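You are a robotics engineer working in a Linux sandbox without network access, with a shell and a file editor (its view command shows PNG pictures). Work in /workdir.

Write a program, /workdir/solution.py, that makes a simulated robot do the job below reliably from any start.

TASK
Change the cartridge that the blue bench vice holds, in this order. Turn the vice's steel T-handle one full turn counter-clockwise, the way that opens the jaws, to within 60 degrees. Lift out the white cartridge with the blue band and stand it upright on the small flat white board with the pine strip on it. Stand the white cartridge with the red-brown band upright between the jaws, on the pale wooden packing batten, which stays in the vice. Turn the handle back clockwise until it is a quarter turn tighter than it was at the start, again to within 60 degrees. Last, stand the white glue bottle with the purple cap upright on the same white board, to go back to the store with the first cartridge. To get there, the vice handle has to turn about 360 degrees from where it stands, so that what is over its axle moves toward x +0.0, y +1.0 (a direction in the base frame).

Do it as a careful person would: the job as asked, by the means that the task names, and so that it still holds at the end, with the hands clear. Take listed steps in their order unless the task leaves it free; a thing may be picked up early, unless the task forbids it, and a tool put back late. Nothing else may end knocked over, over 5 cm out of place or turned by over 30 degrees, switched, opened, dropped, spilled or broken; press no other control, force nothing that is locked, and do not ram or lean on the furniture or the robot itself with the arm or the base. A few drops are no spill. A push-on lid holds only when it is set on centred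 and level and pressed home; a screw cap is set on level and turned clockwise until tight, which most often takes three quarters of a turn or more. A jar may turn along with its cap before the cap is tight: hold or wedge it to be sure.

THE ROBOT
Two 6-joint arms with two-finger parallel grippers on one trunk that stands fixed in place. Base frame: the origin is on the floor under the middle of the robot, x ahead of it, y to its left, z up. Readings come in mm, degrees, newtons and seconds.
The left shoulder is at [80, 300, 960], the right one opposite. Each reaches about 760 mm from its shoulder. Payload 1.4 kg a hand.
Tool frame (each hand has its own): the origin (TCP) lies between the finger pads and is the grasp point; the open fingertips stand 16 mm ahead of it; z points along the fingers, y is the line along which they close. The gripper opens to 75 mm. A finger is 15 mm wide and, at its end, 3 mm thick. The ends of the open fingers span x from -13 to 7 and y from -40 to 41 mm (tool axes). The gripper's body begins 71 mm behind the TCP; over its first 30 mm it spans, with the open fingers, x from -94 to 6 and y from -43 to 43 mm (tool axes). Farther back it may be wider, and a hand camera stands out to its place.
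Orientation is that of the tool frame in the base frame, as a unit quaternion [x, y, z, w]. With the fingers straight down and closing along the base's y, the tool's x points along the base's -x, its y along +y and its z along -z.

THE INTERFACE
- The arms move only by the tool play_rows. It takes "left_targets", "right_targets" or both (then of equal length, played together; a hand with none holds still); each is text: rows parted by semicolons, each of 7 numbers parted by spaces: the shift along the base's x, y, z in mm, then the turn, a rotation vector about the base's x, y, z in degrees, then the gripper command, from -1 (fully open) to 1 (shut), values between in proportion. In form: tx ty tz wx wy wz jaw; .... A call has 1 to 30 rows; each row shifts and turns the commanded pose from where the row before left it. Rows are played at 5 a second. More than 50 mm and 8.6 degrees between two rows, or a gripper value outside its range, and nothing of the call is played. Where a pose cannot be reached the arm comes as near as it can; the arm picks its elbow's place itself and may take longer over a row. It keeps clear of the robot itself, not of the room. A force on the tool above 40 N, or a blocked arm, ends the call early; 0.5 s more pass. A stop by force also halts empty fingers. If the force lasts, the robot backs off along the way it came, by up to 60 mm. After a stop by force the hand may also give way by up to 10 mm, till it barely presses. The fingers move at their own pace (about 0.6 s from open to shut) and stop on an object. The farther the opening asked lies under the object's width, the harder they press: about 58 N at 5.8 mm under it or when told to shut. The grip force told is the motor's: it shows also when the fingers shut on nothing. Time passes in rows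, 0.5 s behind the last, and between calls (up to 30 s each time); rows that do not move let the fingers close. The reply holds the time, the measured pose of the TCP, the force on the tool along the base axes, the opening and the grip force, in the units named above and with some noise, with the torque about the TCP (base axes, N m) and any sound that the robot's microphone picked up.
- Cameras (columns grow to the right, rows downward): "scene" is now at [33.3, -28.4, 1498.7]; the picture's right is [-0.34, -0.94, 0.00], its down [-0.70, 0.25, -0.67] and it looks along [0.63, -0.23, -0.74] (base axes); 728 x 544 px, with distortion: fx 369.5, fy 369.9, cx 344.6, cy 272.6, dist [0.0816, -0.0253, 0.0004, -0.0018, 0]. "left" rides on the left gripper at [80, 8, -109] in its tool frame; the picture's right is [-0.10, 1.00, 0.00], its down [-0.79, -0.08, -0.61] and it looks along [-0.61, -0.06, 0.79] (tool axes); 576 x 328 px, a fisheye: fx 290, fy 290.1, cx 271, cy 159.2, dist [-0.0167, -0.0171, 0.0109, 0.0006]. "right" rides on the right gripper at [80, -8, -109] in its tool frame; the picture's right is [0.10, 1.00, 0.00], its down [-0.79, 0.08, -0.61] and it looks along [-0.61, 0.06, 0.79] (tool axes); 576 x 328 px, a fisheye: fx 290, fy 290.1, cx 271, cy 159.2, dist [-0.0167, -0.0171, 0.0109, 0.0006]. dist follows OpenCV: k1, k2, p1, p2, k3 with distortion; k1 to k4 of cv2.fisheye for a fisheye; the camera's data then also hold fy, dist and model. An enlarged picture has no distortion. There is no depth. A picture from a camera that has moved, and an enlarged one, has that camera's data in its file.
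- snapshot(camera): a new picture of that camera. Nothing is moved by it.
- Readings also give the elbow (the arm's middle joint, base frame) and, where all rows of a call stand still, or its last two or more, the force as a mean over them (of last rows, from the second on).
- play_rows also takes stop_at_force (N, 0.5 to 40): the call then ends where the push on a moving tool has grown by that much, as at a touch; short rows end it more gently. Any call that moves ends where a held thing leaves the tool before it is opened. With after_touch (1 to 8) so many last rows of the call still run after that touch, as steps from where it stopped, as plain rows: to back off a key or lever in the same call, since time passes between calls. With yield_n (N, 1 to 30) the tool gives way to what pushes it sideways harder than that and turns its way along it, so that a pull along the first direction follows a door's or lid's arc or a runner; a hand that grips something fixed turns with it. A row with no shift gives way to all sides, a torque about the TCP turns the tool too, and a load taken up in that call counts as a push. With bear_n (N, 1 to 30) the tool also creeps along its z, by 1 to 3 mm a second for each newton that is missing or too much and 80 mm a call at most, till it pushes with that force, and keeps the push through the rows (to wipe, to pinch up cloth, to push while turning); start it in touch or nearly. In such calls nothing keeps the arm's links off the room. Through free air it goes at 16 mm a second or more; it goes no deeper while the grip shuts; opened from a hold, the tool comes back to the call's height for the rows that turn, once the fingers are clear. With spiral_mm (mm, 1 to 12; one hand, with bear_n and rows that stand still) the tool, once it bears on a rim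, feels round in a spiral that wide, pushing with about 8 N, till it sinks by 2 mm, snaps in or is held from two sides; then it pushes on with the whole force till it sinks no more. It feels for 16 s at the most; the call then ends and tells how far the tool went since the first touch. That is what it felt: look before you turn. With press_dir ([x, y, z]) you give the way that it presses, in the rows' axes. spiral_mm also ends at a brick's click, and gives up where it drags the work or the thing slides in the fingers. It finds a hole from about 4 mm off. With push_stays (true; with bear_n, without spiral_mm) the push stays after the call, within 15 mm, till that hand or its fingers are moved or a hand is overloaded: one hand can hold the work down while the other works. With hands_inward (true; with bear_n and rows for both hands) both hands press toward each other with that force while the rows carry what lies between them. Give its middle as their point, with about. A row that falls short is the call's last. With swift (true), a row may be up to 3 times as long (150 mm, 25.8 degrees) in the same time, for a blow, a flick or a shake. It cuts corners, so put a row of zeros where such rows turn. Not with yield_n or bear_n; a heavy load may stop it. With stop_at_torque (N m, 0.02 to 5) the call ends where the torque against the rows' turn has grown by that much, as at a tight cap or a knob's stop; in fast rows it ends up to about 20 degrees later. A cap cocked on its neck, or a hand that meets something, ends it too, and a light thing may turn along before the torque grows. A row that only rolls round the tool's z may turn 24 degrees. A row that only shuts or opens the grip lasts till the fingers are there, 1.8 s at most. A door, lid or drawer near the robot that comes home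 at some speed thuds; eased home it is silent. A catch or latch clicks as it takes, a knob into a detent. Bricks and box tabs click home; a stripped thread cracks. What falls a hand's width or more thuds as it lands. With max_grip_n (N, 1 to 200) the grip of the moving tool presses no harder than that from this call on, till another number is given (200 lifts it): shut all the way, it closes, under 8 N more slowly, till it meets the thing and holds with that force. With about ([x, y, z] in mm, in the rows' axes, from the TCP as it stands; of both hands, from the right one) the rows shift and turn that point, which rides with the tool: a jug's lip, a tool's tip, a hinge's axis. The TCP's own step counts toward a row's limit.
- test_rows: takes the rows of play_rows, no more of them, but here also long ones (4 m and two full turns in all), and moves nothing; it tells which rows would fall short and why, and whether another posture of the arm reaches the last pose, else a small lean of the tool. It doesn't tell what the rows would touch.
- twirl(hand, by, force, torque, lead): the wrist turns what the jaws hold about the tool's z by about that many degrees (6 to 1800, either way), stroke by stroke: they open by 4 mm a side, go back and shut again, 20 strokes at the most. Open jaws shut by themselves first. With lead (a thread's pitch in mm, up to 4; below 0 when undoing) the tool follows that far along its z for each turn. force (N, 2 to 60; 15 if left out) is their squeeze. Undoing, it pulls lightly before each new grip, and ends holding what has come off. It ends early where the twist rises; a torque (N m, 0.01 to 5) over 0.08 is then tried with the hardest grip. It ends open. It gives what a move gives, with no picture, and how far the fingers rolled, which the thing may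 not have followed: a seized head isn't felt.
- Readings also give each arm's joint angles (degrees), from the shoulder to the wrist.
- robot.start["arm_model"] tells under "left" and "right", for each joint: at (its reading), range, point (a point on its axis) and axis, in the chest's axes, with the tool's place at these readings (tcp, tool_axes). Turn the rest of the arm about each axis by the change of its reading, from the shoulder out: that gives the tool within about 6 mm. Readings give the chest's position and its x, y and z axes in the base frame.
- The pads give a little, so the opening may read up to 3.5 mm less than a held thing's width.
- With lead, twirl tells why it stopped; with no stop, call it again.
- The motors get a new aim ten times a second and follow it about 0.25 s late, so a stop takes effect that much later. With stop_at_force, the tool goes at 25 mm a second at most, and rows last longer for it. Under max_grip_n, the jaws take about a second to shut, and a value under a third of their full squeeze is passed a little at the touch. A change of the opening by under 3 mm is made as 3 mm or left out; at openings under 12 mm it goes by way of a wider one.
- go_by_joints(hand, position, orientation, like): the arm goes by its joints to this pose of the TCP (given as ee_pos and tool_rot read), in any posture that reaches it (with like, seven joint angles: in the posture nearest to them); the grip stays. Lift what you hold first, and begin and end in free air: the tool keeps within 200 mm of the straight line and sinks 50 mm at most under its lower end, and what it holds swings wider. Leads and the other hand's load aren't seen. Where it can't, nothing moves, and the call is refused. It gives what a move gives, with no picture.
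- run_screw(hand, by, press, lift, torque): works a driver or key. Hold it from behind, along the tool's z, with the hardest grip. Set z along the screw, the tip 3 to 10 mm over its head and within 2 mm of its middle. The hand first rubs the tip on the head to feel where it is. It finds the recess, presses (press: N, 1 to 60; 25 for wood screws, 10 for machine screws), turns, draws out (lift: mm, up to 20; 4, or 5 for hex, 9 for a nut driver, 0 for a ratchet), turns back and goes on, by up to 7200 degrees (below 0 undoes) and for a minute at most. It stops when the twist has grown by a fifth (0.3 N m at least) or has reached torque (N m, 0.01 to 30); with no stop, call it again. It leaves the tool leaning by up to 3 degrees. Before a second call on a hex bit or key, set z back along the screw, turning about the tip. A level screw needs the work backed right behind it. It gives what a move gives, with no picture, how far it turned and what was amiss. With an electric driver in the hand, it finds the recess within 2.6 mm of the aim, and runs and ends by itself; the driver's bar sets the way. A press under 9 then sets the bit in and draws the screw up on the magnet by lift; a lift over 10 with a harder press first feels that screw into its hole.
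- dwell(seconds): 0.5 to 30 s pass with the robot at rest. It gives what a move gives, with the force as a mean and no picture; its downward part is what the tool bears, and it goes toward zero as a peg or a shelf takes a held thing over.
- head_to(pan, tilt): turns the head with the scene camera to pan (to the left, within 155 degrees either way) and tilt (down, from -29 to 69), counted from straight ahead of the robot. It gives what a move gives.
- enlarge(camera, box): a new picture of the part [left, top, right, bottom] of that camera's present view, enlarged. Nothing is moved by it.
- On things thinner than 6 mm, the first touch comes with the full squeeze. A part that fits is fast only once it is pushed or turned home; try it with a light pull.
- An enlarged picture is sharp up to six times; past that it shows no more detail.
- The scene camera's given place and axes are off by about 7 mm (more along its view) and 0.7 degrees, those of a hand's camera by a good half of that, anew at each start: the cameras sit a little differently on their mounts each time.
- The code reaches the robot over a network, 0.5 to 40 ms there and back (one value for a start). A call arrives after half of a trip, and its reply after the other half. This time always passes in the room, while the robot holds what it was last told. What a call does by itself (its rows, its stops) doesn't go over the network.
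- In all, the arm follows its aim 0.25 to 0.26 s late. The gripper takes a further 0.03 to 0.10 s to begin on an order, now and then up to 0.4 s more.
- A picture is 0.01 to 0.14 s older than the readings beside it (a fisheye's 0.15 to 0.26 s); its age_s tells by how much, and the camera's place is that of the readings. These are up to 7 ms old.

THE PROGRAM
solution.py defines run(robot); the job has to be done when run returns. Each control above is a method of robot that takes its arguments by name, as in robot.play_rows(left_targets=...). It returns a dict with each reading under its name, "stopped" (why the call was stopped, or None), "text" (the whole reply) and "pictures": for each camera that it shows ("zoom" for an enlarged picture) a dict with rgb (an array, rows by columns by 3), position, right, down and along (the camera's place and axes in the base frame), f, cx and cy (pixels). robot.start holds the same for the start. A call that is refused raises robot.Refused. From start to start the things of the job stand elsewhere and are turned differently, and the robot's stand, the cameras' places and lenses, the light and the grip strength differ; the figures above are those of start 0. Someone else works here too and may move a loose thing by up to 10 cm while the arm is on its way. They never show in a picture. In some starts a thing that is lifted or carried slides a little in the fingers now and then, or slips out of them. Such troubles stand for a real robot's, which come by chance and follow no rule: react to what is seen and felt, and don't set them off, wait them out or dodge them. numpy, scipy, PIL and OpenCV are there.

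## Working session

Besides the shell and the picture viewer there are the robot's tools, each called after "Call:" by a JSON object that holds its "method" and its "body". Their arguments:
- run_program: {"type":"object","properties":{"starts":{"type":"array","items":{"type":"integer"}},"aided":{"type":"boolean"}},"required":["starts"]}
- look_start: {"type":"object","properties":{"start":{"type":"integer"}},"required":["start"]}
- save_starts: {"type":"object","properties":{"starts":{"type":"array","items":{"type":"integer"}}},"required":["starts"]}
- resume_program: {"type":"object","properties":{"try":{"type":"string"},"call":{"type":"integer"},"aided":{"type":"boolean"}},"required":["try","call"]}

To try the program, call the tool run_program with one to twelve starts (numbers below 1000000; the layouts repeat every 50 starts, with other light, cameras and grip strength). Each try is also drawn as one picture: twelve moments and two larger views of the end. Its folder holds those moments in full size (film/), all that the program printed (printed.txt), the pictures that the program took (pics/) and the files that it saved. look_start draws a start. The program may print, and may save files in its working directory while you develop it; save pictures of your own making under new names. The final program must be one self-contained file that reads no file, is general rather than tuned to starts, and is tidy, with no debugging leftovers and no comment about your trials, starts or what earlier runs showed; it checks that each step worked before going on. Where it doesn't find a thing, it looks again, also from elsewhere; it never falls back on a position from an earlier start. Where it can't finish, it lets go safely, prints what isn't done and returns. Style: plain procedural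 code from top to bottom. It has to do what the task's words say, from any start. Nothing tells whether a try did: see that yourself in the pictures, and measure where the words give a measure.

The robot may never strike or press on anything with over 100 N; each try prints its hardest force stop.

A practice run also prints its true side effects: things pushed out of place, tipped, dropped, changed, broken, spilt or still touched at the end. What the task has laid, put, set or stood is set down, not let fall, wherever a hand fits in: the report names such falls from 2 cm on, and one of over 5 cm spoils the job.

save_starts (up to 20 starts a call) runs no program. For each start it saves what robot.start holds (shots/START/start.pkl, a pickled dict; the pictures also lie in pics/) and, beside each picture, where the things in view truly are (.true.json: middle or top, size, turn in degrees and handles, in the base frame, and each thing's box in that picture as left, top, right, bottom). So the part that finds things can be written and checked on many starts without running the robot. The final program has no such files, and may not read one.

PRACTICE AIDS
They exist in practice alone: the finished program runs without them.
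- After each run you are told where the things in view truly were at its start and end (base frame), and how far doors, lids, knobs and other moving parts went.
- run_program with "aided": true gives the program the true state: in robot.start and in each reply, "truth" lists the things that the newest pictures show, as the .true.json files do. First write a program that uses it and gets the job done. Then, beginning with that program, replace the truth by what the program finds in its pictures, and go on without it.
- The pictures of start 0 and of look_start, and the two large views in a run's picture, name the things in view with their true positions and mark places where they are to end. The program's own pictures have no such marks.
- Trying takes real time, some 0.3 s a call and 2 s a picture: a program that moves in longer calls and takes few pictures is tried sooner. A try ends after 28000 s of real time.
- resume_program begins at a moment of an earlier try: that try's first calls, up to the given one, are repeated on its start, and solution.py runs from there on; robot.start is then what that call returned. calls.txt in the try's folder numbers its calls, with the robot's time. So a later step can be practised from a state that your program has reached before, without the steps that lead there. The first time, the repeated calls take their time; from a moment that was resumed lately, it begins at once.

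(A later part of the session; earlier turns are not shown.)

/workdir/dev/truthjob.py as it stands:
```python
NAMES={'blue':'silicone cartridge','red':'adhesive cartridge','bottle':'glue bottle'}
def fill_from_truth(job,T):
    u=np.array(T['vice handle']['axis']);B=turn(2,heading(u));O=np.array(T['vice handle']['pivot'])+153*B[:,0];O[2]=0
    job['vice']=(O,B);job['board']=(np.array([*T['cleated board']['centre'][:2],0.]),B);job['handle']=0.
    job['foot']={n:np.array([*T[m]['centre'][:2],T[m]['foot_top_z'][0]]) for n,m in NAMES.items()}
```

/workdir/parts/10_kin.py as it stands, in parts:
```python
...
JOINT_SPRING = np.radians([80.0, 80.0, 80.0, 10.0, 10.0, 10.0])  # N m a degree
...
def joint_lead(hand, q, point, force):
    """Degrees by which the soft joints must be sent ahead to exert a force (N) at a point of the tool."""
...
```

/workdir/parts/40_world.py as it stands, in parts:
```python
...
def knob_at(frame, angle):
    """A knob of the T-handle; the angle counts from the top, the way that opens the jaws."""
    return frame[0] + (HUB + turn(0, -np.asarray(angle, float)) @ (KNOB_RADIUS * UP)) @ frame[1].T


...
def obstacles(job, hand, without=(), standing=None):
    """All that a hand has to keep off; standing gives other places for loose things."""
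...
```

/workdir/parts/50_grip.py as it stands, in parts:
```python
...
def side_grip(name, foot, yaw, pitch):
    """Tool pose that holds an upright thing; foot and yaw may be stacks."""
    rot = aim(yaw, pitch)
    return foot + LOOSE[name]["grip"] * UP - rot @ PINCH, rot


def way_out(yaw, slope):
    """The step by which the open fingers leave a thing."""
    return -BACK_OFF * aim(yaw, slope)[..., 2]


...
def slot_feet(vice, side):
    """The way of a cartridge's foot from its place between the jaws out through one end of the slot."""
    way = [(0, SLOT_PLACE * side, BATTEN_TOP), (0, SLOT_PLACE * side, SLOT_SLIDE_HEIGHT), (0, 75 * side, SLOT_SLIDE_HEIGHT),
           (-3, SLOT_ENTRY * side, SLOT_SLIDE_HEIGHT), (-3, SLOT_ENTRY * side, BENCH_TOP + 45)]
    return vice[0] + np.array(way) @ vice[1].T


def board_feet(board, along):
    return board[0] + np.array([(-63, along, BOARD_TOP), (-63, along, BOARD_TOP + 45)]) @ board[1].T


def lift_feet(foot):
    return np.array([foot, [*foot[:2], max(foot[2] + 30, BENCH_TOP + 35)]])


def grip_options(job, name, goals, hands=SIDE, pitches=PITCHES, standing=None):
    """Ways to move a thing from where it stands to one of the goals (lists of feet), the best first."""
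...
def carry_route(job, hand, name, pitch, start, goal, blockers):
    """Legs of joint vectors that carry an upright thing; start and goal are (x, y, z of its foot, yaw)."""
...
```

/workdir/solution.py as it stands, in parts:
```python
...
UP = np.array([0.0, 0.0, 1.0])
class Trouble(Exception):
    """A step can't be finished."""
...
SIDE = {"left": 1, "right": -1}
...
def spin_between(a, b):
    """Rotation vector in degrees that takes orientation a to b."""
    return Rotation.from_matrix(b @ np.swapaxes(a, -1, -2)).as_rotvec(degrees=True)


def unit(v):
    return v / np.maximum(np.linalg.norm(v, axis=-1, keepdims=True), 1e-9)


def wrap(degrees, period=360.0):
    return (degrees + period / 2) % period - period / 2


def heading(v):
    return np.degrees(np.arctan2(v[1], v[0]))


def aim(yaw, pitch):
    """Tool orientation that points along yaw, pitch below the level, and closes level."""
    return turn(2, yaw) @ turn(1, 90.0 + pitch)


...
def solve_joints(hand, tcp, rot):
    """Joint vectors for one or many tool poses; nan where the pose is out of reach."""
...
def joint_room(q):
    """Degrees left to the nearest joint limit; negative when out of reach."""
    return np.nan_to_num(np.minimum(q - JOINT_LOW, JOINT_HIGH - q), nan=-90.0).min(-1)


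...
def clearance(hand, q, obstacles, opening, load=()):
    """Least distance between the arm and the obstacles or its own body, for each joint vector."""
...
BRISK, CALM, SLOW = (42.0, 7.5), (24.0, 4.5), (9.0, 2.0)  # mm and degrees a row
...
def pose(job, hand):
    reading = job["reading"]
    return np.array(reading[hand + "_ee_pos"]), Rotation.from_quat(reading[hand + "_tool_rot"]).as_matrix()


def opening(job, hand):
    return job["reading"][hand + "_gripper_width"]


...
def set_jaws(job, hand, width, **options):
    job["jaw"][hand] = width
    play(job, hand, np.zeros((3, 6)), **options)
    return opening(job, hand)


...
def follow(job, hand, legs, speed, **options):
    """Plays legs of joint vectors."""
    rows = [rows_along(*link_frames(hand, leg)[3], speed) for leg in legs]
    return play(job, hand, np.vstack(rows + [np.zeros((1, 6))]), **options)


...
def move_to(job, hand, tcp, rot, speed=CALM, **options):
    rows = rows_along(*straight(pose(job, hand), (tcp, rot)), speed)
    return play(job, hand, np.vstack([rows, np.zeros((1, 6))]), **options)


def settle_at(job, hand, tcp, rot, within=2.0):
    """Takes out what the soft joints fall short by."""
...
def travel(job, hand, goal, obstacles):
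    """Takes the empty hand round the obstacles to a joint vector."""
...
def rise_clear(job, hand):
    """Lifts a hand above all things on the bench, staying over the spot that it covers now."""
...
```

```bash
cd /workdir; cat > parts/70_handle.py <<'E'

# ---------------------------------------------------------------- the handle
# The fingers come from above and pinch one knob flat against the bar's plane, so that it turns in them like a crank pin.

KNOB_PINCH = np.array([-8.0, 0.0, -13.0])
KNOB_OPENING = 56.0
KNOB_BACK_OFF = 65.0
MOST_CRANK_FORCE = 30.0


def crank_joints(hand, frame, angles, rot):
    return solve_joints(hand, knob_at(frame, angles) - rot @ KNOB_PINCH, rot)


def plan_stroke(job, remaining):
    """The hand, its orientation and the knob angles that turn the handle farthest toward the remaining angle."""
    vice, best = job["vice"], (0.0, None)
    for hand in SIDE:
        blockers = obstacles(job, hand, ("handle",))
        for facing in (-90, 90):
            for lean in (0, -15, 15, -30, 30):
                rot = aim(heading(vice[1][:, 0]) + facing, 90.0 + lean)
                for start in (wrap(job["handle"]), wrap(job["handle"] + 180)):
                    angles = np.linspace(start, start + np.clip(remaining, -230, 230), int(min(abs(remaining), 230) / 5) + 2)
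                    q = crank_joints(hand, vice, angles, rot)
                    above = solve_joints(hand, knob_at(vice, angles) - rot @ (KNOB_PINCH + KNOB_BACK_OFF * UP), rot)
                    turning = np.minimum(clearance(hand, q, blockers, 22.0), 2.5 * joint_room(q))
                    leaving = np.minimum(clearance(hand, q, blockers, KNOB_OPENING) + 6, 4 * joint_room(above))
                    turning[np.abs(angles + facing / 90 * lean) > 122] = -1
                    room = np.minimum(np.minimum.accumulate(turning), np.minimum(leaving, leaving[0]))
                    merit = np.where(room > 10, np.abs(angles - start) + np.minimum(room, 32) - 0.25 * abs(lean), 0)
                    merit[0] = 0
                    if merit.max() > best[0]:
                        best = (merit.max(), (hand, rot, start, angles[merit.argmax()]))
    if best[1] is None:
        raise Trouble("no hand reaches the handle")
    return best[1]


def crank(job, hand, frame, start, end):
    """Carries the pinched knob round from one angle to another; returns the angle that it got to."""
    sign = np.sign(end - start)
    tcp, rot = pose(job, hand)
    frame = (frame[0] + tcp + rot @ KNOB_PINCH - knob_at(frame, start), frame[1])
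    job["push"][hand] = (KNOB_PINCH, np.zeros(3))
    sent, now, stalls = start, start, 0
    while sign * (end - now) > 3 and stalls < 3:
        goal = now + sign * min(24.0 if now != start else 12.0, abs(end - now))
        tangent = unit(knob_at(frame, goal + sign) - knob_at(frame, goal - sign))
        leg = crank_joints(hand, frame, np.linspace(sent, goal, 8), rot)
        if follow(job, hand, [leg], (14.0, 3.0), job["crank force"] * tangent) or opening(job, hand) < 8:
            break
        tcp, held = pose(job, hand)
        arm = (tcp + held @ KNOB_PINCH - frame[0]) @ frame[1] - HUB
        reached = goal + wrap(np.degrees(np.arctan2(arm[1], arm[2])) - goal)
        lead = joint_lead(hand, leg[-1], KNOB_PINCH, tangent)
        mm_per_newton = 1000 * np.radians(lead) @ (lead * JOINT_SPRING)
        short = sign * np.radians(goal - reached) * KNOB_RADIUS
        stalls = stalls + 1 if sign * (reached - now) < 2 and (job["crank force"] >= MOST_CRANK_FORCE or short < 8) else 0
        print('   crank',round(goal),round(reached,1),'f',round(job["crank force"],1),'c',round(mm_per_newton,1),'r',round(np.hypot(arm[1],arm[2]),1),'u',round(arm[0],1),spin_between(rot,held))
        job["crank force"] = np.clip(job["crank force"] + 0.8 * short / mm_per_newton, 0, MOST_CRANK_FORCE)
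        sent, now = goal, reached
    follow(job, hand, [crank_joints(hand, frame, np.linspace(sent, now, 8), rot)], (14.0, 3.0), np.zeros(3))
    return now

E
cat > dev/e4.py <<'E'

import pickle,time
LOG=[]
_act=act
def act(job,control,**k):
    r=_act(job,control,**k)
    LOG.append((control,k,{a:b for a,b in r.items() if a!='pictures'},job.get('tag')))
    if r.get('stopped'): print('STOP',len(LOG),r['stopped'])
    if r.get('truth'): job['truth']={**job.get('truth',{}),**{x['name']:x for x in r['truth']}}
    return r
def run(robot):
    np.set_printoptions(precision=1,suppress=True,linewidth=200)
    job=dict(robot=robot,reading=robot.start,jaw={'left':75.,'right':75.},push={h:(np.zeros(3),np.zeros(3)) for h in SIDE})
    job['crank force']=6.
    try: main(job)
    finally: pickle.dump(LOG,open('log.pkl','wb'))
def snap(job,cam,tag):
    job['tag']=tag;act(job,'snapshot',camera=cam);job['tag']=None
def zoom(job,P,w,tag):
    job['tag']=tag
    d=P-[30,0,1495];act(job,'head_to',pan=float(heading(d)),tilt=float(np.degrees(np.arctan2(-d[2],np.hypot(d[0],d[1])))))
    pic=act(job,'snapshot',camera='scene')['pictures']['scene'] if 'scene' not in job else job['scene'];job['scene']=pic
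    w=w/np.linalg.norm(d)*pic['f'];c=(pic['cx'],pic['cy'])
    act(job,'enlarge',camera='scene',box=[int(c[0]-w),int(c[1]-w*.75),int(c[0]+w),int(c[1]+w*.75)]);job['tag']=None
def turn_handle(job,target):
    while abs(target-job['handle'])>15:
        h,rot,a0,a1=plan_stroke(job,target-job['handle']);print('stroke',h,rot[:,2],rot[:,0],a0,a1)
        job['jaw'][h]=KNOB_OPENING
        look=knob_at(job['vice'],0)-rot@(KNOB_PINCH+KNOB_BACK_OFF*UP)
        travel(job,h,solve_joints(h,look,rot),obstacles(job,h));snap(job,h,'handle look')
        P=knob_at(job['vice'],a0)-rot@KNOB_PINCH
        move_to(job,h,P-KNOB_BACK_OFF*rot[:,2],rot)
        move_to(job,h,P,rot);settle_at(job,h,P,rot,4)
        w=set_jaws(job,h,0.,max_grip_n=45);print(' w',w)
        snap(job,h,'handle held')
        a=crank(job,h,job['vice'],a0,a1)
        snap(job,h,'handle held')
        set_jaws(job,h,KNOB_OPENING)
        move_to(job,h,pose(job,h)[0]-KNOB_BACK_OFF*rot[:,2],rot)
        t=720-job['truth']['vice handle']['now'];print(' thought',job['handle']+a-a0,'true',t);job['handle']=t
    travel(job,h,solve_joints(h,look,rot),obstacles(job,h));snap(job,h,'handle look')
    travel(job,h,PARKED[h],obstacles(job,h))
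def report(job,h,name,tag):
    t=job['truth'][NAMES[name]];tcp,rot=pose(job,h)
    pred=tcp+rot@job['inhand']
    print(' ',tag,'true-pred',np.array(t['centre'])-pred,'tilt',t['tilt'],'foot',t['foot_top_z'][0],'rot err',spin_between(job['want'],rot),'F',job['reading'][h+'_ft_force'],'w',opening(job,h))
def carry(job,name,goals):
    o=grip_options(job,name,goals)[0];h=o['hand'];p=o['pitch'];foot=job['foot'][name];print(name,{k:v for k,v in o.items() if k!='feet'})
    zoom(job,foot+120*UP,200,name+' stands')
    tcp,rot=side_grip(name,foot,o['take'][0],p);out=way_out(*o['take'])
    job['jaw'][h]=75.
    travel(job,h,solve_joints(h,tcp+out,rot),obstacles(job,h));settle_at(job,h,tcp+out,rot,4)
    snap(job,h,name+' pre')
    move_to(job,h,tcp,rot);settle_at(job,h,tcp,rot,3);snap(job,h,name+' at')
    set_jaws(job,h,0.,max_grip_n=200);snap(job,h,name+' shut')
    t=job['truth'][NAMES[name]];c0=np.array([*foot[:2],foot[2]+LOOSE[name]['height']/2]);T,R=pose(job,h);job['inhand']=R.T@(np.array(t['centre'])-T);job['want']=rot
    print('  moved by grip',np.array(t['centre'])-c0,'tcp moved',T-tcp)
    size=LOOSE[name];job['push'][h]=(PINCH+(size['middle']-size['grip'])*rot.T@UP,np.zeros(3))
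    tcp2,_=side_grip(name,lift_feet(foot)[-1],o['take'][0],p)
    move_to(job,h,T+3*UP,rot,SLOW,size['weight']*UP)
    move_to(job,h,tcp2,rot);snap(job,h,name+' lifted');report(job,h,name,'lifted');print('  short',tcp2-pose(job,h)[0])
    settle_at(job,h,tcp2,rot,4);report(job,h,name,'settled')
    legs=carry_route(job,h,name,p,np.r_[lift_feet(foot)[-1],o['take'][0]],np.r_[o['feet'][-1],o['put'][0]],obstacles(job,h,(name,)))
    follow(job,h,legs,CALM)
    tcp,rot=side_grip(name,o['feet'][-1],o['put'][0],p);job['want']=rot
    settle_at(job,h,tcp,rot,3);snap(job,h,name+' hover');zoom(job,o['feet'][-1]+100*UP,240,name+' hover');report(job,h,name,'hover')
    for f in o['feet'][-2:0:-1]:
        tcp,rot=side_grip(name,f,o['put'][0],p);move_to(job,h,tcp,rot,SLOW);report(job,h,name,'way');print('  short',tcp-pose(job,h)[0])
    tcp,rot=side_grip(name,o['feet'][0],o['put'][0],p)
    move_to(job,h,tcp-2*UP,rot,SLOW);report(job,h,name,'down');print('  short',tcp-pose(job,h)[0])
    move_to(job,h,*pose(job,h),SLOW,np.zeros(3));report(job,h,name,'unloaded');print('  short',tcp-pose(job,h)[0])
    set_jaws(job,h,75.);snap(job,h,name+' released');print('  short',tcp-pose(job,h)[0])
    move_to(job,h,pose(job,h)[0]+way_out(*o['put']),rot);snap(job,h,name+' left')
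    t=job['truth'][NAMES[name]];job['foot'][name]=np.array([*t['centre'][:2],t['foot_top_z'][0]]);print('  placed err',job['foot'][name]-o['feet'][0],t['tilt'])
    travel(job,h,PARKED[h],obstacles(job,h))
def main(job):
    high=[('box',np.array([900.,0,550]),np.eye(3),np.array([650.,900,550]))]
    for h in SIDE:
        rise_clear(job,h)
        travel(job,h,PARKED[h],high)
    snap(job,'scene','first')
    fill_from_truth(job,job['truth'])
    zoom(job,job['vice'][0]+job['vice'][1]@[-70,0,820],230,'vice')
    zoom(job,job['board'][0]+877*UP,260,'board')
    turn_handle(job,360)
    carry(job,'blue',[board_feet(job['board'],v) for v in (-100,-50)])
    carry(job,'red',[slot_feet(job['vice'],sd) for sd in (1,-1)])
    turn_handle(job,-90)
    carry(job,'bottle',[board_feet(job['board'],v) for v in (-100,-50,0,50,100)])
    snap(job,'scene','last')
E
cat parts/[1-7]*.py dev/truthjob.py dev/e4.py > solution.py
```

```text
(no output)
```

Call:
{"method": "run_program", "body": {"starts": [0,4,20], "aided": true}}

```text
start 0: the program ran to its end; ended at 307 s after 211 calls; force stops 4, the hardest at 43 N; side effects: none; picture: runs/008_start0/film.png
truly, at the start (base frame, mm): vice handle middle [301.0, -460.0, 777.0], turned to 720.0 degrees (shut 0.0, open 4900.0); silicone cartridge middle [462.0, -440.0, 940.0], turned 0.0 degrees; cleated board middle [670.0, -303.0, 868.0], turned 90.0 degrees; adhesive cartridge middle [598.0, -47.0, 977.0], turned 90.0 degrees; pale batten middle [461.0, -460.0, 808.0], turned 0.0 degrees; glue bottle middle [531.0, -74.0, 947.0], turned 90.0 degrees; vice jaw middle [422.0, -460.0, 813.0], slid to 6.0 (shut -2.0, open 55.0); pine cleat middle [670.0, -303.0, 886.0], turned 90.0 degrees; worktop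 end piece middle [720.0, -553.0, 914.0], turned 0.0 degrees
truly, at the end (base frame, mm): vice handle middle [302.0, -460.0, 777.0], turned to 807.4 degrees (shut 0.0, open 4900.0); silicone cartridge middle [607.0, -358.0, 994.0], turned 14.0 degrees; cleated board middle [670.0, -303.0, 868.0], turned 90.0 degrees; adhesive cartridge middle [462.0, -423.0, 940.0], turned 60.0 degrees; pale batten middle [462.0, -460.0, 808.0], turned 0.0 degrees; glue bottle middle [606.0, -207.0, 964.0], turned 71.0 degrees
truly, parts that move: vice handle turns from 0 (shut) to 4900 (open) degrees: 720 at the start, 357 to 807.4 on the way, 807.4 at the end; vice jaw slides from -2 (shut) to 55 (open) mm: 6 at the start, 2 to 7 on the way, 7 at the end; right cleat screw slides from -1 (shut) to 27 (open) mm: 26 at the start, 26 to 26 on the way, 26 at the end; left cleat screw slides from -1 (shut) to 27 (open) mm: 26 at the start, 26 to 26 on the way, 26 at the end; back right carcass screw slides from -1 (shut) to 23 (open) mm: 0 at the start, 0 to 0 on the way, 0 at the end; front right carcass screw slides from -1 (shut) to 23 (open) mm: 0 at the start, 0 to 0 on the way, 0 at the end
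and): the force on the tool passed its limit at 43 N (the readings are from after the stop); the commanded pose is now the measured one
 thought 251.618748855843 true 263.0
stroke right [ 0.  -0.5 -0.9] [-0.   0.9 -0.5] 83.0 -147.0
 w 17.5
   crank 71 69.6 f 12.0 c 1.9 r 81.3 u 0.9 [-0.6  0.  -0.2]
   crank 46 40.4 f 11.2 c 3.3 r 80.6 u 0.6 [-1.8 -0.1 -0.8]
   crank 16 7.9 f 9.4 c 4.1 r 82.4 u -0.5 [-3.4 -0.3 -1.6]
   crank -16 -17.9 f 7.0 c 2.9 r 84.7 u -1.6 [-1.4 -0.4 -0.7]
   crank -42 -42.6 f 6.3 c 1.3 r 87.0 u -2.9 [-1.3  0.5 -1.5]
   crank -67 -65.4 f 5.7 c 0.9 r 88.7 u -3.3 [-1.2  0.3 -1.9]
   crank -89 -88.0 f 7.2 c 2.0 r 89.5 u -3.3 [-1.7  0.6 -1.5]
   crank -112 -102.0 f 8.0 c 4.0 r 90.2 u -3.9 [-1.5  0.7 -1.2]
STOP 156 stopped in row 6 (right hand): the force on the tool passed its limit at 40 N (the readings are from after the stop); the commanded pose is now the measured one
 thought 77.96436960740303 true 84.0
stroke right [ 0. -0. -1.] [-0.  1. -0.] 84.0 -90.0
 w 17.7
   crank 72 71.7 f 10.9 c 1.2 r 81.1 u 0.6 [-0.1  0.1 -0.6]
   crank 48 47.0 f 10.5 c 2.5 r 81.7 u 0.9 [ 0.1  0.2 -0.5]
   crank 23 22.3 f 10.2 c 4.1 r 83.1 u 0.2 [-0.4 -0.2 -0.5]
   crank -2 -4.7 f 10.0 c 5.0 r 85.4 u -0.7 [-1.3 -0.2 -0.6]
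   crank -29 -26.4 f 9.3 c 4.3 r 86.3 u -2.0 [-0.2  0.6 -0.5]
   crank -50 -49.3 f 10.0 c 3.0 r 86.3 u -2.9 [-0.6  0.5 -0.3]
   crank -73 -72.5 f 10.4 c 1.7 r 85.1 u -3.5 [-0.8  0.6 -1. ]
   crank -90 -86.3 f 10.9 c 1.5 r 83.2 u -3.0 [-0.4  1.1 -0.6]
   crank -90 -87.6 f 13.7 c 1.5 r 83.2 u -3.7 [-0.4  1.1 -0.6]
 thought -87.57291867327606 true -87.39999999999998
bottle {'merit': np.float64(49.62364916029361), 'hand': 'right', 'pitch': 24.0, 'take': (np.float64(25.633095866529477), 24.0), 'put': (np.float64(10.055776061063863), 24.0)}
  moved by grip [ 1.  -5.   0.5] tcp moved [ 4.9  3.9 10.4]
  lifted true-pred [-0.2  1.2 -1.9] tilt 6 foot 860.0 rot err [-1.3  2.7 -0.2] F [-0.2, 0.3, -4.6] w 26.5
  short [ 1.9  1.1 21.4]
  settled true-pred [-0.6  0.1 -2.1] tilt 4 foot 879.0 rot err [-0.4  0.6  0.1] F [0.0, 0.3, -4.8] w 26.5
  hover true-pred [ 0.6  4.9 -0.3] tilt 3 foot 913.0 rot err [ 0.  -0.1  0.1] F [0.1, -0.4, -0.9] w 26.5
  down true-pred [-0.   4.8  0.3] tilt 2 foot 877.0 rot err [ 0.4 -2.1 -0.1] F [-0.6, 0.2, 0.8] w 26.5
  short [ -4.1  -1.  -10.1]
  unloaded true-pred [0.9 4.1 1.8] tilt 1 foot 877.0 rot err [ 0.9 -2.  -0.2] F [-3.3, -0.5, 2.2] w 26.5
  short [-4.3 -0.3 -8.6]
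  short [ -4.4  -0.9 -10.1]
  placed err [-1. -4.  0.] 0

start 4: the program ran to its end; ended at 352 s after 227 calls; force stops 3, the hardest at 40 N; side effects: none; picture: runs/008_start4/film.png
truly, at the start (base frame, mm): vice handle middle [503.0, -148.0, 777.0], turned to 720.0 degrees (shut 0.0, open 4900.0); silicone cartridge middle [602.0, -20.0, 940.0], turned 45.0 degrees; cleated board middle [682.0, 195.0, 868.0], turned 135.0 degrees; adhesive cartridge middle [460.0, 214.0, 977.0], turned -19.0 degrees; pale batten middle [616.0, -35.0, 808.0], turned 45.0 degrees; glue bottle middle [502.0, 298.0, 947.0], turned -105.0 degrees; vice jaw middle [588.0, -62.0, 813.0], slid to 6.0 (shut -2.0, open 55.0); pine cleat middle [682.0, 195.0, 886.0], turned 135.0 degrees
truly, at the end (base frame, mm): vice handle middle [504.0, -147.0, 777.0], turned to 805.5 degrees (shut 0.0, open 4900.0); silicone cartridge middle [681.0, 110.0, 994.0], turned 88.0 degrees; cleated board middle [682.0, 195.0, 868.0], turned 135.0 degrees; adhesive cartridge middle [602.0, -20.0, 940.0], turned -45.0 degrees; pale batten middle [617.0, -34.0, 808.0], turned 45.0 degrees; glue bottle middle [566.0, 218.0, 964.0], turned -116.0 degrees
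truly, parts that move: vice handle turns from 0 (shut) to 4900 (open) degrees: 720 at the start, 346.2 to 805.6 on the way, 805.5 at the end; vice jaw slides from -2 (shut) to 55 (open) mm: 6 at the start, 1.8 to 6.9 on the way, 6.9 at the end; front right carcass screw slides from -1 (shut) to 23 (open) mm: 0 at the start, 0 to 0 on the way, 0 at the end; right cleat screw slides from -1 (shut) to 27 (open) mm: 26 at the start, 26 to 26 on the way, 26 at the end; left cleat screw slides from -1 (shut) to 27 (open) mm: 26 at the start, 26 to 26 on the way, 26 at the end; back right carcass screw slides from -1 (shut) to 23 (open) mm: 0 at the start, 0 to 0 on the way, 0 at the end
thought 244.45477817426513 true 253.39999999999998
stroke right [ 0.4 -0.4 -0.9] [-0.6  0.6 -0.5] 73.39999999999998 -151.7063829787234
 w 17.0
   crank 61 18.6 f 26.5 c 4.1 r 83.0 u 0.4 [-6.4 -9.  -3.6]
   crank -5 -22.3 f 14.6 c 4.4 r 84.1 u -0.9 [-2.7 -3.9 -3.2]
   crank -46 -52.5 f 10.3 c 2.6 r 83.3 u -1.2 [-0.2 -1.1 -1.9]
   crank -76 -77.3 f 7.5 c 3.1 r 83.7 u -0.6 [ 0.5 -0.5 -1.6]
   crank -101 -102.7 f 7.2 c 4.8 r 82.8 u 1.6 [ 0.8  0.  -0.5]
   crank -127 -105.9 f 6.9 c 6.3 r 81.2 u 3.1 [ 1.2 -0.5 -0.4]
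   crank -130 -108.0 f 10.6 c 6.4 r 79.3 u 1.8 [ 1.2 -0.3 -0.4]
   crank -132 -109.5 f 14.5 c 6.5 r 78.2 u 1.5 [ 1.3  0.1 -0.2]
   crank -133 -112.6 f 18.5 c 6.5 r 77.0 u 0.3 [ 1.4  0.7 -0.1]
STOP 174 stopped in row 5 (right hand): the arm was blocked (hand on something outside); the commanded pose is now the measured one
STOP 175 stopped in row 15 (right hand): the force on the tool passed its limit at 40 N (the readings are from after the stop); the commanded pose is now the measured one
 thought 67.40247964134616 true 77.70000000000005
stroke right [ 0. -0. -1.] [-0.7  0.7 -0. ] 77.70000000000005 -90.0
 w 17.8
   crank 66 41.8 f 22.1 c 3.1 r 81.7 u 0.5 [-1.  -2.7 -1.2]
   crank 18 0.5 f 13.3 c 5.1 r 84.4 u -1.1 [-2.7 -4.2 -1.9]
   crank -23 -21.5 f 9.4 c 5.1 r 84.2 u -1.6 [-0.4  0.  -1. ]
   crank -45 -42.5 f 9.8 c 4.3 r 84.2 u -1.5 [-0.1  0.2 -0.5]
   crank -66 -64.5 f 10.7 c 3.6 r 83.9 u -1.4 [-0.1  0.2 -0.2]
   crank -88 -85.6 f 11.3 c 3.5 r 81.9 u -0.4 [ 0.1  0.2 -0.2]
   crank -90 -88.6 f 12.2 c 3.5 r 81.2 u 0.1 [ 0.1  0.2 -0.2]
 thought -88.56197683108587 true -85.5
bottle {'merit': np.float64(52.04080153835392), 'hand': 'left', 'pitch': 32.0, 'take': (np.float64(-0.2592551515013859), 32.0), 'put': (np.float64(-8.842982412663101), 32.0)}
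  moved by grip [-1.  -1.   0.5] tcp moved [5.1 0.4 7.5]
  lifted true-pred [-0.3 -0.2 -1.3] tilt 4 foot 873.0 rot err [ 0.1  1.8 -0.1] F [0.3, 0.4, -5.6] w 26.6
  short [ 1.9  0.3 12. ]
  settled true-pred [-0.5 -1.4 -1.2] tilt 3 foot 882.0 rot err [-0.2  0.9  0.1] F [-0.2, -0.2, -5.2] w 26.6
  hover true-pred [ 0.  -0.1 -1.9] tilt 2 foot 913.0 rot err [-0.1  0.   0. ] F [-2.7, 0.2, -2.2] w 26.6
  down true-pred [ 0.1  0.9 -1.2] tilt 1 foot 877.0 rot err [-0.3 -1.5 -0. ] F [0.9, 0.0, 0.6] w 26.6
  short [-4.3  1.3 -8.7]
  unloaded true-pred [ 1.  -0.2 -0.1] tilt 1 foot 877.0 rot err [-0.2 -1.9  0. ] F [-0.1, -0.5, 3.2] w 26.6
  short [-5.1  1.2 -7.7]
  short [-5.4  0.7 -8.6]
  placed err [-0.7 -3.2  0. ] 0

start 20: the program crashed; ended at 185 s after 144 calls; force stops 0; side effects: none; picture: runs/008_start20/film.png
truly, at the start (base frame, mm): vice handle middle [201.0, -510.0, 777.0], turned to 720.0 degrees (shut 0.0, open 4900.0); silicone cartridge middle [362.0, -490.0, 940.0], turned 0.0 degrees; cleated board middle [570.0, -401.0, 868.0], turned 90.0 degrees; adhesive cartridge middle [485.0, -54.0, 977.0], turned 12.0 degrees; pale batten middle [361.0, -510.0, 808.0], turned 0.0 degrees; glue bottle middle [599.0, -141.0, 947.0], turned 99.0 degrees; vice jaw middle [322.0, -510.0, 813.0], slid to 6.0 (shut -2.0, open 55.0); worktop end piece middle [620.0, -651.0, 914.0], turned 0.0 degrees; pine cleat middle [570.0, -401.0, 886.0], turned 90.0 degrees
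truly, at the end (base frame, mm): vice handle middle [201.0, -510.0, 777.0], turned to 675.5 degrees (shut 0.0, open 4900.0); silicone cartridge middle [362.0, -490.0, 940.0], turned 0.0 degrees; cleated board middle [570.0, -401.0, 868.0], turned 90.0 degrees; adhesive cartridge middle [485.0, -54.0, 977.0], turned 12.0 degrees; pale batten middle [361.0, -510.0, 808.0], turned 0.0 degrees; glue bottle middle [599.0, -141.0, 947.0], turned 99.0 degrees; vice jaw middle [321.0, -510.0, 813.0], slid to 5.5 (shut -2.0, open 55.0); right cleat screw middle [570.0, -471.0, 884.0], slid to 26.0 (shut -1.0, open 27.0); pine cleat middle [570.0, -401.0, 886.0], turned 90.0 degrees; left cleat screw middle [570.0, -331.0, 884.0], slid to 26.0 (shut -1.0, open 27.0); worktop end piece middle [620.0, -651.0, 914.0], turned 0.0 degrees
truly, parts that move: vice handle turns from 0 (shut) to 4900 (open) degrees: 720 at the start, 674.8 to 720 on the way, 675.5 at the end; vice jaw slides from -2 (shut) to 55 (open) mm: 6 at the start, 5.5 to 6 on the way, 5.5 at the end; right cleat screw slides from -1 (shut) to 27 (open) mm: 26 at the start, 26 to 26 on the way, 26 at the end; left cleat screw slides from -1 (shut) to 27 (open) mm: 26 at the start, 26 to 26 on the way, 26 at the end
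.0 r 82.5 u -1.1 [ 0.2  0.1 -0. ]
   crank 30 26.3 f 8.5 c 5.0 r 82.4 u -1.1 [ 0.3  0.2 -0. ]
   crank 30 26.4 f 9.2 c 5.0 r 82.5 u -1.1 [ 0.3  0.2 -0. ]
 thought 26.36327886003015 true 25.399999999999977
stroke right [ 0. -0. -1.] [-0.  1. -0.] 25.399999999999977 30.293617021276575
 w 17.5
   crank 30 26.3 f 10.0 c 4.9 r 82.7 u -1.0 [ 0.5  0.3 -0.2]
   crank 30 26.4 f 10.9 c 4.9 r 82.6 u -1.1 [ 0.5  0.3 -0.2]
   crank 30 26.5 f 11.8 c 4.9 r 82.7 u -1.2 [ 0.5  0.2 -0.2]
 thought 26.477469712068753 true 25.600000000000023
stroke right [ 0. -0. -1.] [-0.  1. -0.] 25.600000000000023 30.49361702127662
 w 17.4
   crank 30 26.8 f 12.7 c 4.9 r 83.0 u -0.7 [ 0.2  0.2 -0. ]
   crank 30 26.8 f 13.6 c 4.9 r 83.1 u -0.7 [ 0.2  0.2 -0. ]
   crank 30 26.8 f 14.5 c 4.9 r 83.1 u -0.7 [ 0.2  0.2 -0. ]
 thought 26.823409388377442 true 25.700000000000045
stroke right [ 0. -0. -1.] [-0.  1. -0.] 25.700000000000045 30.593617021276643
 w 17.5
   crank 31 27.0 f 15.3 c 4.9 r 82.9 u -0.8 [ 0.3  0.3 -0. ]
   crank 31 27.0 f 16.2 c 4.9 r 82.9 u -0.8 [ 0.5  0.3 -0. ]
   crank 31 27.1 f 17.0 c 4.9 r 82.8 u -0.8 [ 0.5  0.3 -0. ]
 thought 27.05408812274125 true 25.5
stroke right [ 0. -0. -1.] [-0.  1. -0.] 25.5 30.393617021276597
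 w 17.4
   crank 30 26.5 f 17.8 c 4.9 r 82.9 u -1.3 [ 0.4  0.1 -0.2]
   crank 30 26.6 f 18.7 c 4.9 r 82.9 u -1.3 [ 0.4  0.1 -0.2]
   crank 30 26.6 f 19.6 c 4.9 r 82.9 u -1.3 [ 0.4  0.1 -0.2]
 thought 26.58444505819726 true 25.5
stroke right [ 0. -0. -1.] [-0.  1. -0.] 25.5 30.393617021276597
 w 17.5
   crank 30 26.6 f 20.5 c 4.9 r 82.7 u -1.1 [ 0.5  0.2 -0.2]
   crank 30 26.6 f 21.4 c 4.9 r 82.7 u -1.1 [ 0.5  0.2 -0.2]
   crank 30 26.6 f 22.3 c 4.9 r 82.7 u -1.1 [ 0.5  0.2 -0.2]
 thought 26.638576233877117 true 44.5
Traceback (most recent call last):
  File "solution.py", line 583, in run
    try: main(job)
         ~~~~^^^^^
  File "solution.py", line 653, in main
    turn_handle(job,360)
    ~~~~~~~~~~~^^^^^^^^^
  File "solution.py", line 595, in turn_handle
    h,rot,a0,a1=plan_stroke(job,target-job['handle']);print('stroke',h,rot[:,2],rot[:,0],a0,a1)
                ~~~~~~~~~~~^^^^^^^^^^^^^^^^^^^^^^^^^^
  File "solution.py", line 534, in plan_stroke
    raise Trouble("no hand reaches the handle")
<run_path>.Trouble: no hand reaches the handle
```

```bash
cd /workdir; ls; ls parts dev runs; wc -l parts/*.py dev/*.py; cat parts/10_kin.py parts/20_plan.py
```

```text
dev
parts
pics
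runs
shots
solution.py
start0
v
dev:
P4.pkl
base.py
cam.py
cam_part.py
e1.py
e2.py
e3.py
e4.py
k0.py
kin.py
lib.py
mont.py
t1.py
t2.py
t3.py
t4.py
t5.py
t6.py
truthjob.py

parts:
10_kin.py
20_plan.py
30_move.py
40_world.py
50_grip.py
70_handle.py

runs:
002_start1
004_start4
005_start2
006_start2
007_start0
007_start4
008_start0
008_start20
008_start4
  118 parts/10_kin.py
  100 parts/20_plan.py
  127 parts/30_move.py
   58 parts/40_world.py
   95 parts/50_grip.py
   65 parts/70_handle.py
   45 dev/base.py
   32 dev/cam.py
    0 dev/cam_part.py
   34 dev/e1.py
   44 dev/e2.py
   72 dev/e3.py
   90 dev/e4.py
   18 dev/k0.py
   48 dev/kin.py
   18 dev/lib.py
   10 dev/mont.py
   17 dev/t1.py
   24 dev/t2.py
   22 dev/t3.py
    7 dev/t4.py
   14 dev/t5.py
   15 dev/t6.py
    5 dev/truthjob.py
 1078 total
import cv2
import numpy as np
from scipy.optimize import least_squares
from scipy.sparse.csgraph import dijkstra
from scipy.spatial.transform import Rotation

UP = np.array([0.0, 0.0, 1.0])


class Trouble(Exception):
    """A step can't be finished."""


# ---------------------------------------------------------------- arm geometry
# Joint vectors are (base yaw, shoulder, elbow, wrist pitch, wrist yaw, roll) in degrees,
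# with the same signs for both arms. Lengths are in mm.

SIDE = {"left": 1, "right": -1}
OTHER = {"left": "right", "right": "left"}
UPPER_ARM, WRIST_LINK = 264.0, 74.0
FOREARM = np.array([-60.0, 0.0, 245.0])
HAND = np.array([44.0, 0.0, 166.3])
JOINT_LOW = np.array([-145.0, -88.0, 22.0, -88.0, -88.0, -118.0])
JOINT_HIGH = np.array([145.0, 118.0, 175.0, 88.0, 88.0, 118.0])
JOINT_SPRING = np.radians([80.0, 80.0, 80.0, 10.0, 10.0, 10.0])  # N m a degree
FULL_OPENING = 75.0


def turn(axis, degrees):
    """Rotation matrix (or a stack of them) about axis 0, 1 or 2."""
    a = np.radians(degrees)
    i, j = (axis + 1) % 3, (axis + 2) % 3
    rot = np.zeros(np.shape(a) + (3, 3))
    rot[..., axis, axis] = 1
    rot[..., i, i] = rot[..., j, j] = np.cos(a)
    rot[..., j, i] = np.sin(a)
    rot[..., i, j] = -np.sin(a)
    return rot


def spin(vector):
    return Rotation.from_rotvec(vector, degrees=True).as_matrix()


def spin_between(a, b):
    """Rotation vector in degrees that takes orientation a to b."""
    return Rotation.from_matrix(b @ np.swapaxes(a, -1, -2)).as_rotvec(degrees=True)


def unit(v):
    return v / np.maximum(np.linalg.norm(v, axis=-1, keepdims=True), 1e-9)


def wrap(degrees, period=360.0):
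    return (degrees + period / 2) % period - period / 2


def heading(v):
    return np.degrees(np.arctan2(v[1], v[0]))


def aim(yaw, pitch):
    """Tool orientation that points along yaw, pitch below the level, and closes level."""
    return turn(2, yaw) @ turn(1, 90.0 + pitch)


def arm_base(hand):
    return np.array([60.0, 300.0 * SIDE[hand], 960.0])


def link_frames(hand, q):
    """(origin, rotation) of upper arm, forearm, wrist and tool, for one or many joint vectors."""
    q = np.asarray(q, float)
    base = turn(2, q[..., 0])
    shoulder = arm_base(hand) + 20.0 * base[..., 0]
    upper = base @ turn(1, q[..., 1])
    elbow = shoulder + UPPER_ARM * upper[..., 2]
    fore = upper @ turn(1, q[..., 2])
    wrist = elbow + fore @ FOREARM
    link = fore @ turn(1, q[..., 3])
    tool = link @ turn(0, -q[..., 4]) @ turn(2, q[..., 5])
    tcp = wrist + WRIST_LINK * link[..., 2] + tool @ HAND
    return [(shoulder, upper), (elbow, fore), (wrist, link), (tcp, tool)]


def solve_joints(hand, tcp, rot):
    """Joint vectors for one or many tool poses; nan where the pose is out of reach."""
    d = tcp - rot @ HAND - arm_base(hand)
    yaw = np.degrees(np.arctan2(d[..., 1], d[..., 0]))
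    m = turn(2, -yaw) @ rot
    side = np.degrees(np.arcsin(np.clip(m[..., 1, 2], -1, 1)))
    tip = np.degrees(np.arctan2(m[..., 0, 2], m[..., 2, 2]))
    rest = turn(0, side) @ turn(1, -tip) @ m
    roll = np.degrees(np.arctan2(rest[..., 1, 0], rest[..., 0, 0]))
    out = np.hypot(d[..., 0], d[..., 1]) - 20.0 - WRIST_LINK * np.sin(np.radians(tip))
    rise = d[..., 2] - WRIST_LINK * np.cos(np.radians(tip))
    fore = np.linalg.norm(FOREARM)
    c = (out ** 2 + rise ** 2 - UPPER_ARM ** 2 - fore ** 2) / (2 * UPPER_ARM * fore)
    bend = np.arccos(np.where(np.abs(c) < 1, c, np.nan))
    elbow = np.degrees(bend + np.arctan2(-FOREARM[0], FOREARM[2]))
    shoulder = np.degrees(np.arctan2(out, rise) - np.arctan2(fore * np.sin(bend), UPPER_ARM + fore * np.cos(bend)))
    return np.stack([yaw, shoulder, elbow, wrap(tip - shoulder - elbow), side, roll], -1)


def joint_room(q):
    """Degrees left to the nearest joint limit; negative when out of reach."""
    return np.nan_to_num(np.minimum(q - JOINT_LOW, JOINT_HIGH - q), nan=-90.0).min(-1)


def joint_lead(hand, q, point, force):
    """Degrees by which the soft joints must be sent ahead to exert a force (N) at a point of the tool."""
    (shoulder, upper), (elbow, _), (wrist, link), (tcp, tool) = link_frames(hand, q)
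    centre, across = tcp - tool @ HAND, upper[..., 1]
    axles = [(arm_base(hand), UP), (shoulder, across), (elbow, across), (wrist, across),
             (centre, -link[..., 0]), (centre, tool[..., 2])]
    torques = [np.sum(axis * np.cross(tcp + tool @ point - on_axle, force), -1) for on_axle, axis in axles]
    return np.stack(torques, -1) / 1000 / JOINT_SPRING


# ---------------------------------------------------------------- clearance and paths
# An obstacle is ("box", middle, rotation, half sizes) or ("rod", end, other end, radius).

# The arm as balls: (link, x, y, z, radius) in the frames of link_frames.
ARM_BALLS = [(0, 0, 0, 120, 45), (0, 0, 0, 190, 45), (0, 0, 0, 264, 55),
             (1, -45, 0, 40, 50), (1, -60, 0, 100, 38), (1, -60, 0, 150, 35), (1, -60, 0, 200, 35), (1, -60, 0, 245, 42),
             (2, -55, 0, 35, 35), (2, -62, 0, 74, 42), (2, 0, 0, 35, 36), (2, 0, 0, 74, 36),
             (3, -44, 0, -135, 32), (3, -44, 0, -105, 32), (3, -80, 0, -100, 24),
             (3, -74, 26, -84, 22), (3, -74, -26, -84, 22), (3, -44, 26, -84, 20), (3, -44, -26, -84, 20),
             (3, -12, 26, -82, 20), (3, -12, -26, -82, 20),
             (3, 5, 0, -125, 12), (3, 30, 0, -123, 12), (3, 55, 0, -121, 12), (3, 86, 0, -117, 24)]
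# One finger as balls: (x, distance outside its pad, z, radius).
FINGER_BALLS = [(-3, 2, 9, 8), (-6, 4, -8, 11), (-3, 8, -30, 12), (-27, 7, -28, 12),
                (0, 12, -52, 14), (-28, 12, -58, 15), (-55, 12, -58, 15), (-78, 12, -62, 15)]
OWN_BODY = [("box", np.array([45.0, 0.0, 428.0]), np.eye(3), np.array([115.0, 435.0, 428.0])),
            ("rod", np.array([0.0, 0.0, 850.0]), np.array([0.0, 0.0, 1520.0]), 60.0)]


def arm_balls(hand, q, opening, load=()):
    """Centres (n, balls, 3), radii and link numbers; load holds (x, y, z, radius) in the tool frame."""
    fingers = [(3, x, side * (opening / 2 + y), z, r) for x, y, z, r in FINGER_BALLS for side in (1, -1)]
    table = np.array(ARM_BALLS + fingers + [(3, *ball) for ball in load], float)
    frames = link_frames(hand, np.atleast_2d(q))
    centres = [origin[:, None] + table[table[:, 0] == k, 1:4] @ np.swapaxes(rot, 1, 2)
               for k, (origin, rot) in enumerate(frames)]
    return np.concatenate(centres, 1), table[:, 4], table[:, 0]


def distance_to(obstacle, points):
    kind, a, b, size = obstacle
    if kind == "box":
        over = np.abs((points - a) @ b) - size
        return np.linalg.norm(np.maximum(over, 0), axis=-1) + np.minimum(over.max(-1), 0)
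    along = np.clip((points - a) @ (b - a) / max((b - a) @ (b - a), 1e-9), 0, 1)
    return np.linalg.norm(points - a - along[..., None] * (b - a), axis=-1) - size


def clearance(hand, q, obstacles, opening, load=()):
    """Least distance between the arm and the obstacles or its own body, for each joint vector."""
    q = np.atleast_2d(q)
    centres, radii, links = arm_balls(hand, np.nan_to_num(q), opening, load)
    least = np.where(joint_room(q) > 0, 200.0, -200.0)
    for obstacle in list(obstacles) + OWN_BODY:
        least = np.minimum(least, (distance_to(obstacle, centres) - radii).min(1))
    tool, tool_radii = centres[:, links == 3], radii[links == 3]
    foot = ("rod", arm_base(hand) - 100 * UP, arm_base(hand) + 10 * UP, 52.0)
    least = np.minimum(least, (distance_to(foot, tool) - tool_radii).min(1))
    for k in range(3):
        least = np.minimum(least, (np.linalg.norm(tool - centres[:, k:k + 1], axis=-1) - tool_radii - radii[k]).min(1))
    return least


def blend(a, b, step):
    """Evenly spaced vectors from a to b, at most step apart in each part."""
    return np.linspace(a, b, int(np.ceil(np.max(np.abs(b - a) / step))) + 2)


def find_route(start, goal, samples, step, room, margin):
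    """Corners of a short route over sample states, on which room(states) stays above the margin.

    Near its two ends the route needs no more room than the ends themselves have."""
    end_room = room(np.array([start, goal])) - 2.0
    nodes = np.vstack([start, goal, samples[room(samples) > margin + 5]])
    lengths = np.linalg.norm((nodes[:, None] - nodes[None]) / step, axis=-1) + 8.0
    clear = set()
    for _ in range(1500):
        before = dijkstra(lengths, indices=1, return_predecessors=True)[1]
        if before[0] < 0:
            break
        route = [0]
        while route[-1] != 1:
            route.append(before[route[-1]])
        for a, b in zip(route, route[1:]):
            if (a, b) not in clear:
                states = blend(nodes[a], nodes[b], step)
                away = np.linalg.norm((states[:, None] - nodes[None, :2]) / step, axis=-1)
                need = np.minimum(margin, (end_room + 1.5 * np.maximum(away - 2, 0)).min(1))
                if np.any(room(states) < need):
                    lengths[a, b] = lengths[b, a] = 0
                    break
                clear.add((a, b))
        else:
            return nodes[route]
    return None


def joint_route(hand, start, goal, obstacles, opening):
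    """Legs of joint vectors that take the empty hand from start to goal, or None."""
    step = np.array([1.2, 1.2, 1.5, 2.5, 3.0, 4.0])
    rng = np.random.default_rng(1)
    for margin, spread in ((35.0, 1.0), (22.0, 1.5), (12.0, 2.0)):
        samples = start + rng.uniform(0, 1, (260, 1)).round(0) * (goal - start) * rng.uniform(0.4, 1, (260, 1))
        samples += rng.normal(size=(260, 6)) * rng.uniform(0.2, spread, (260, 1)) * [18, 22, 22, 22, 15, 15]
        samples = np.clip(samples, JOINT_LOW + 5, JOINT_HIGH - 5)
        corners = find_route(start, goal, samples, step, lambda q: clearance(hand, q, obstacles, opening), margin)
        if corners is not None:
            return [blend(a, b, step) for a, b in zip(corners, corners[1:])]
    return None
```

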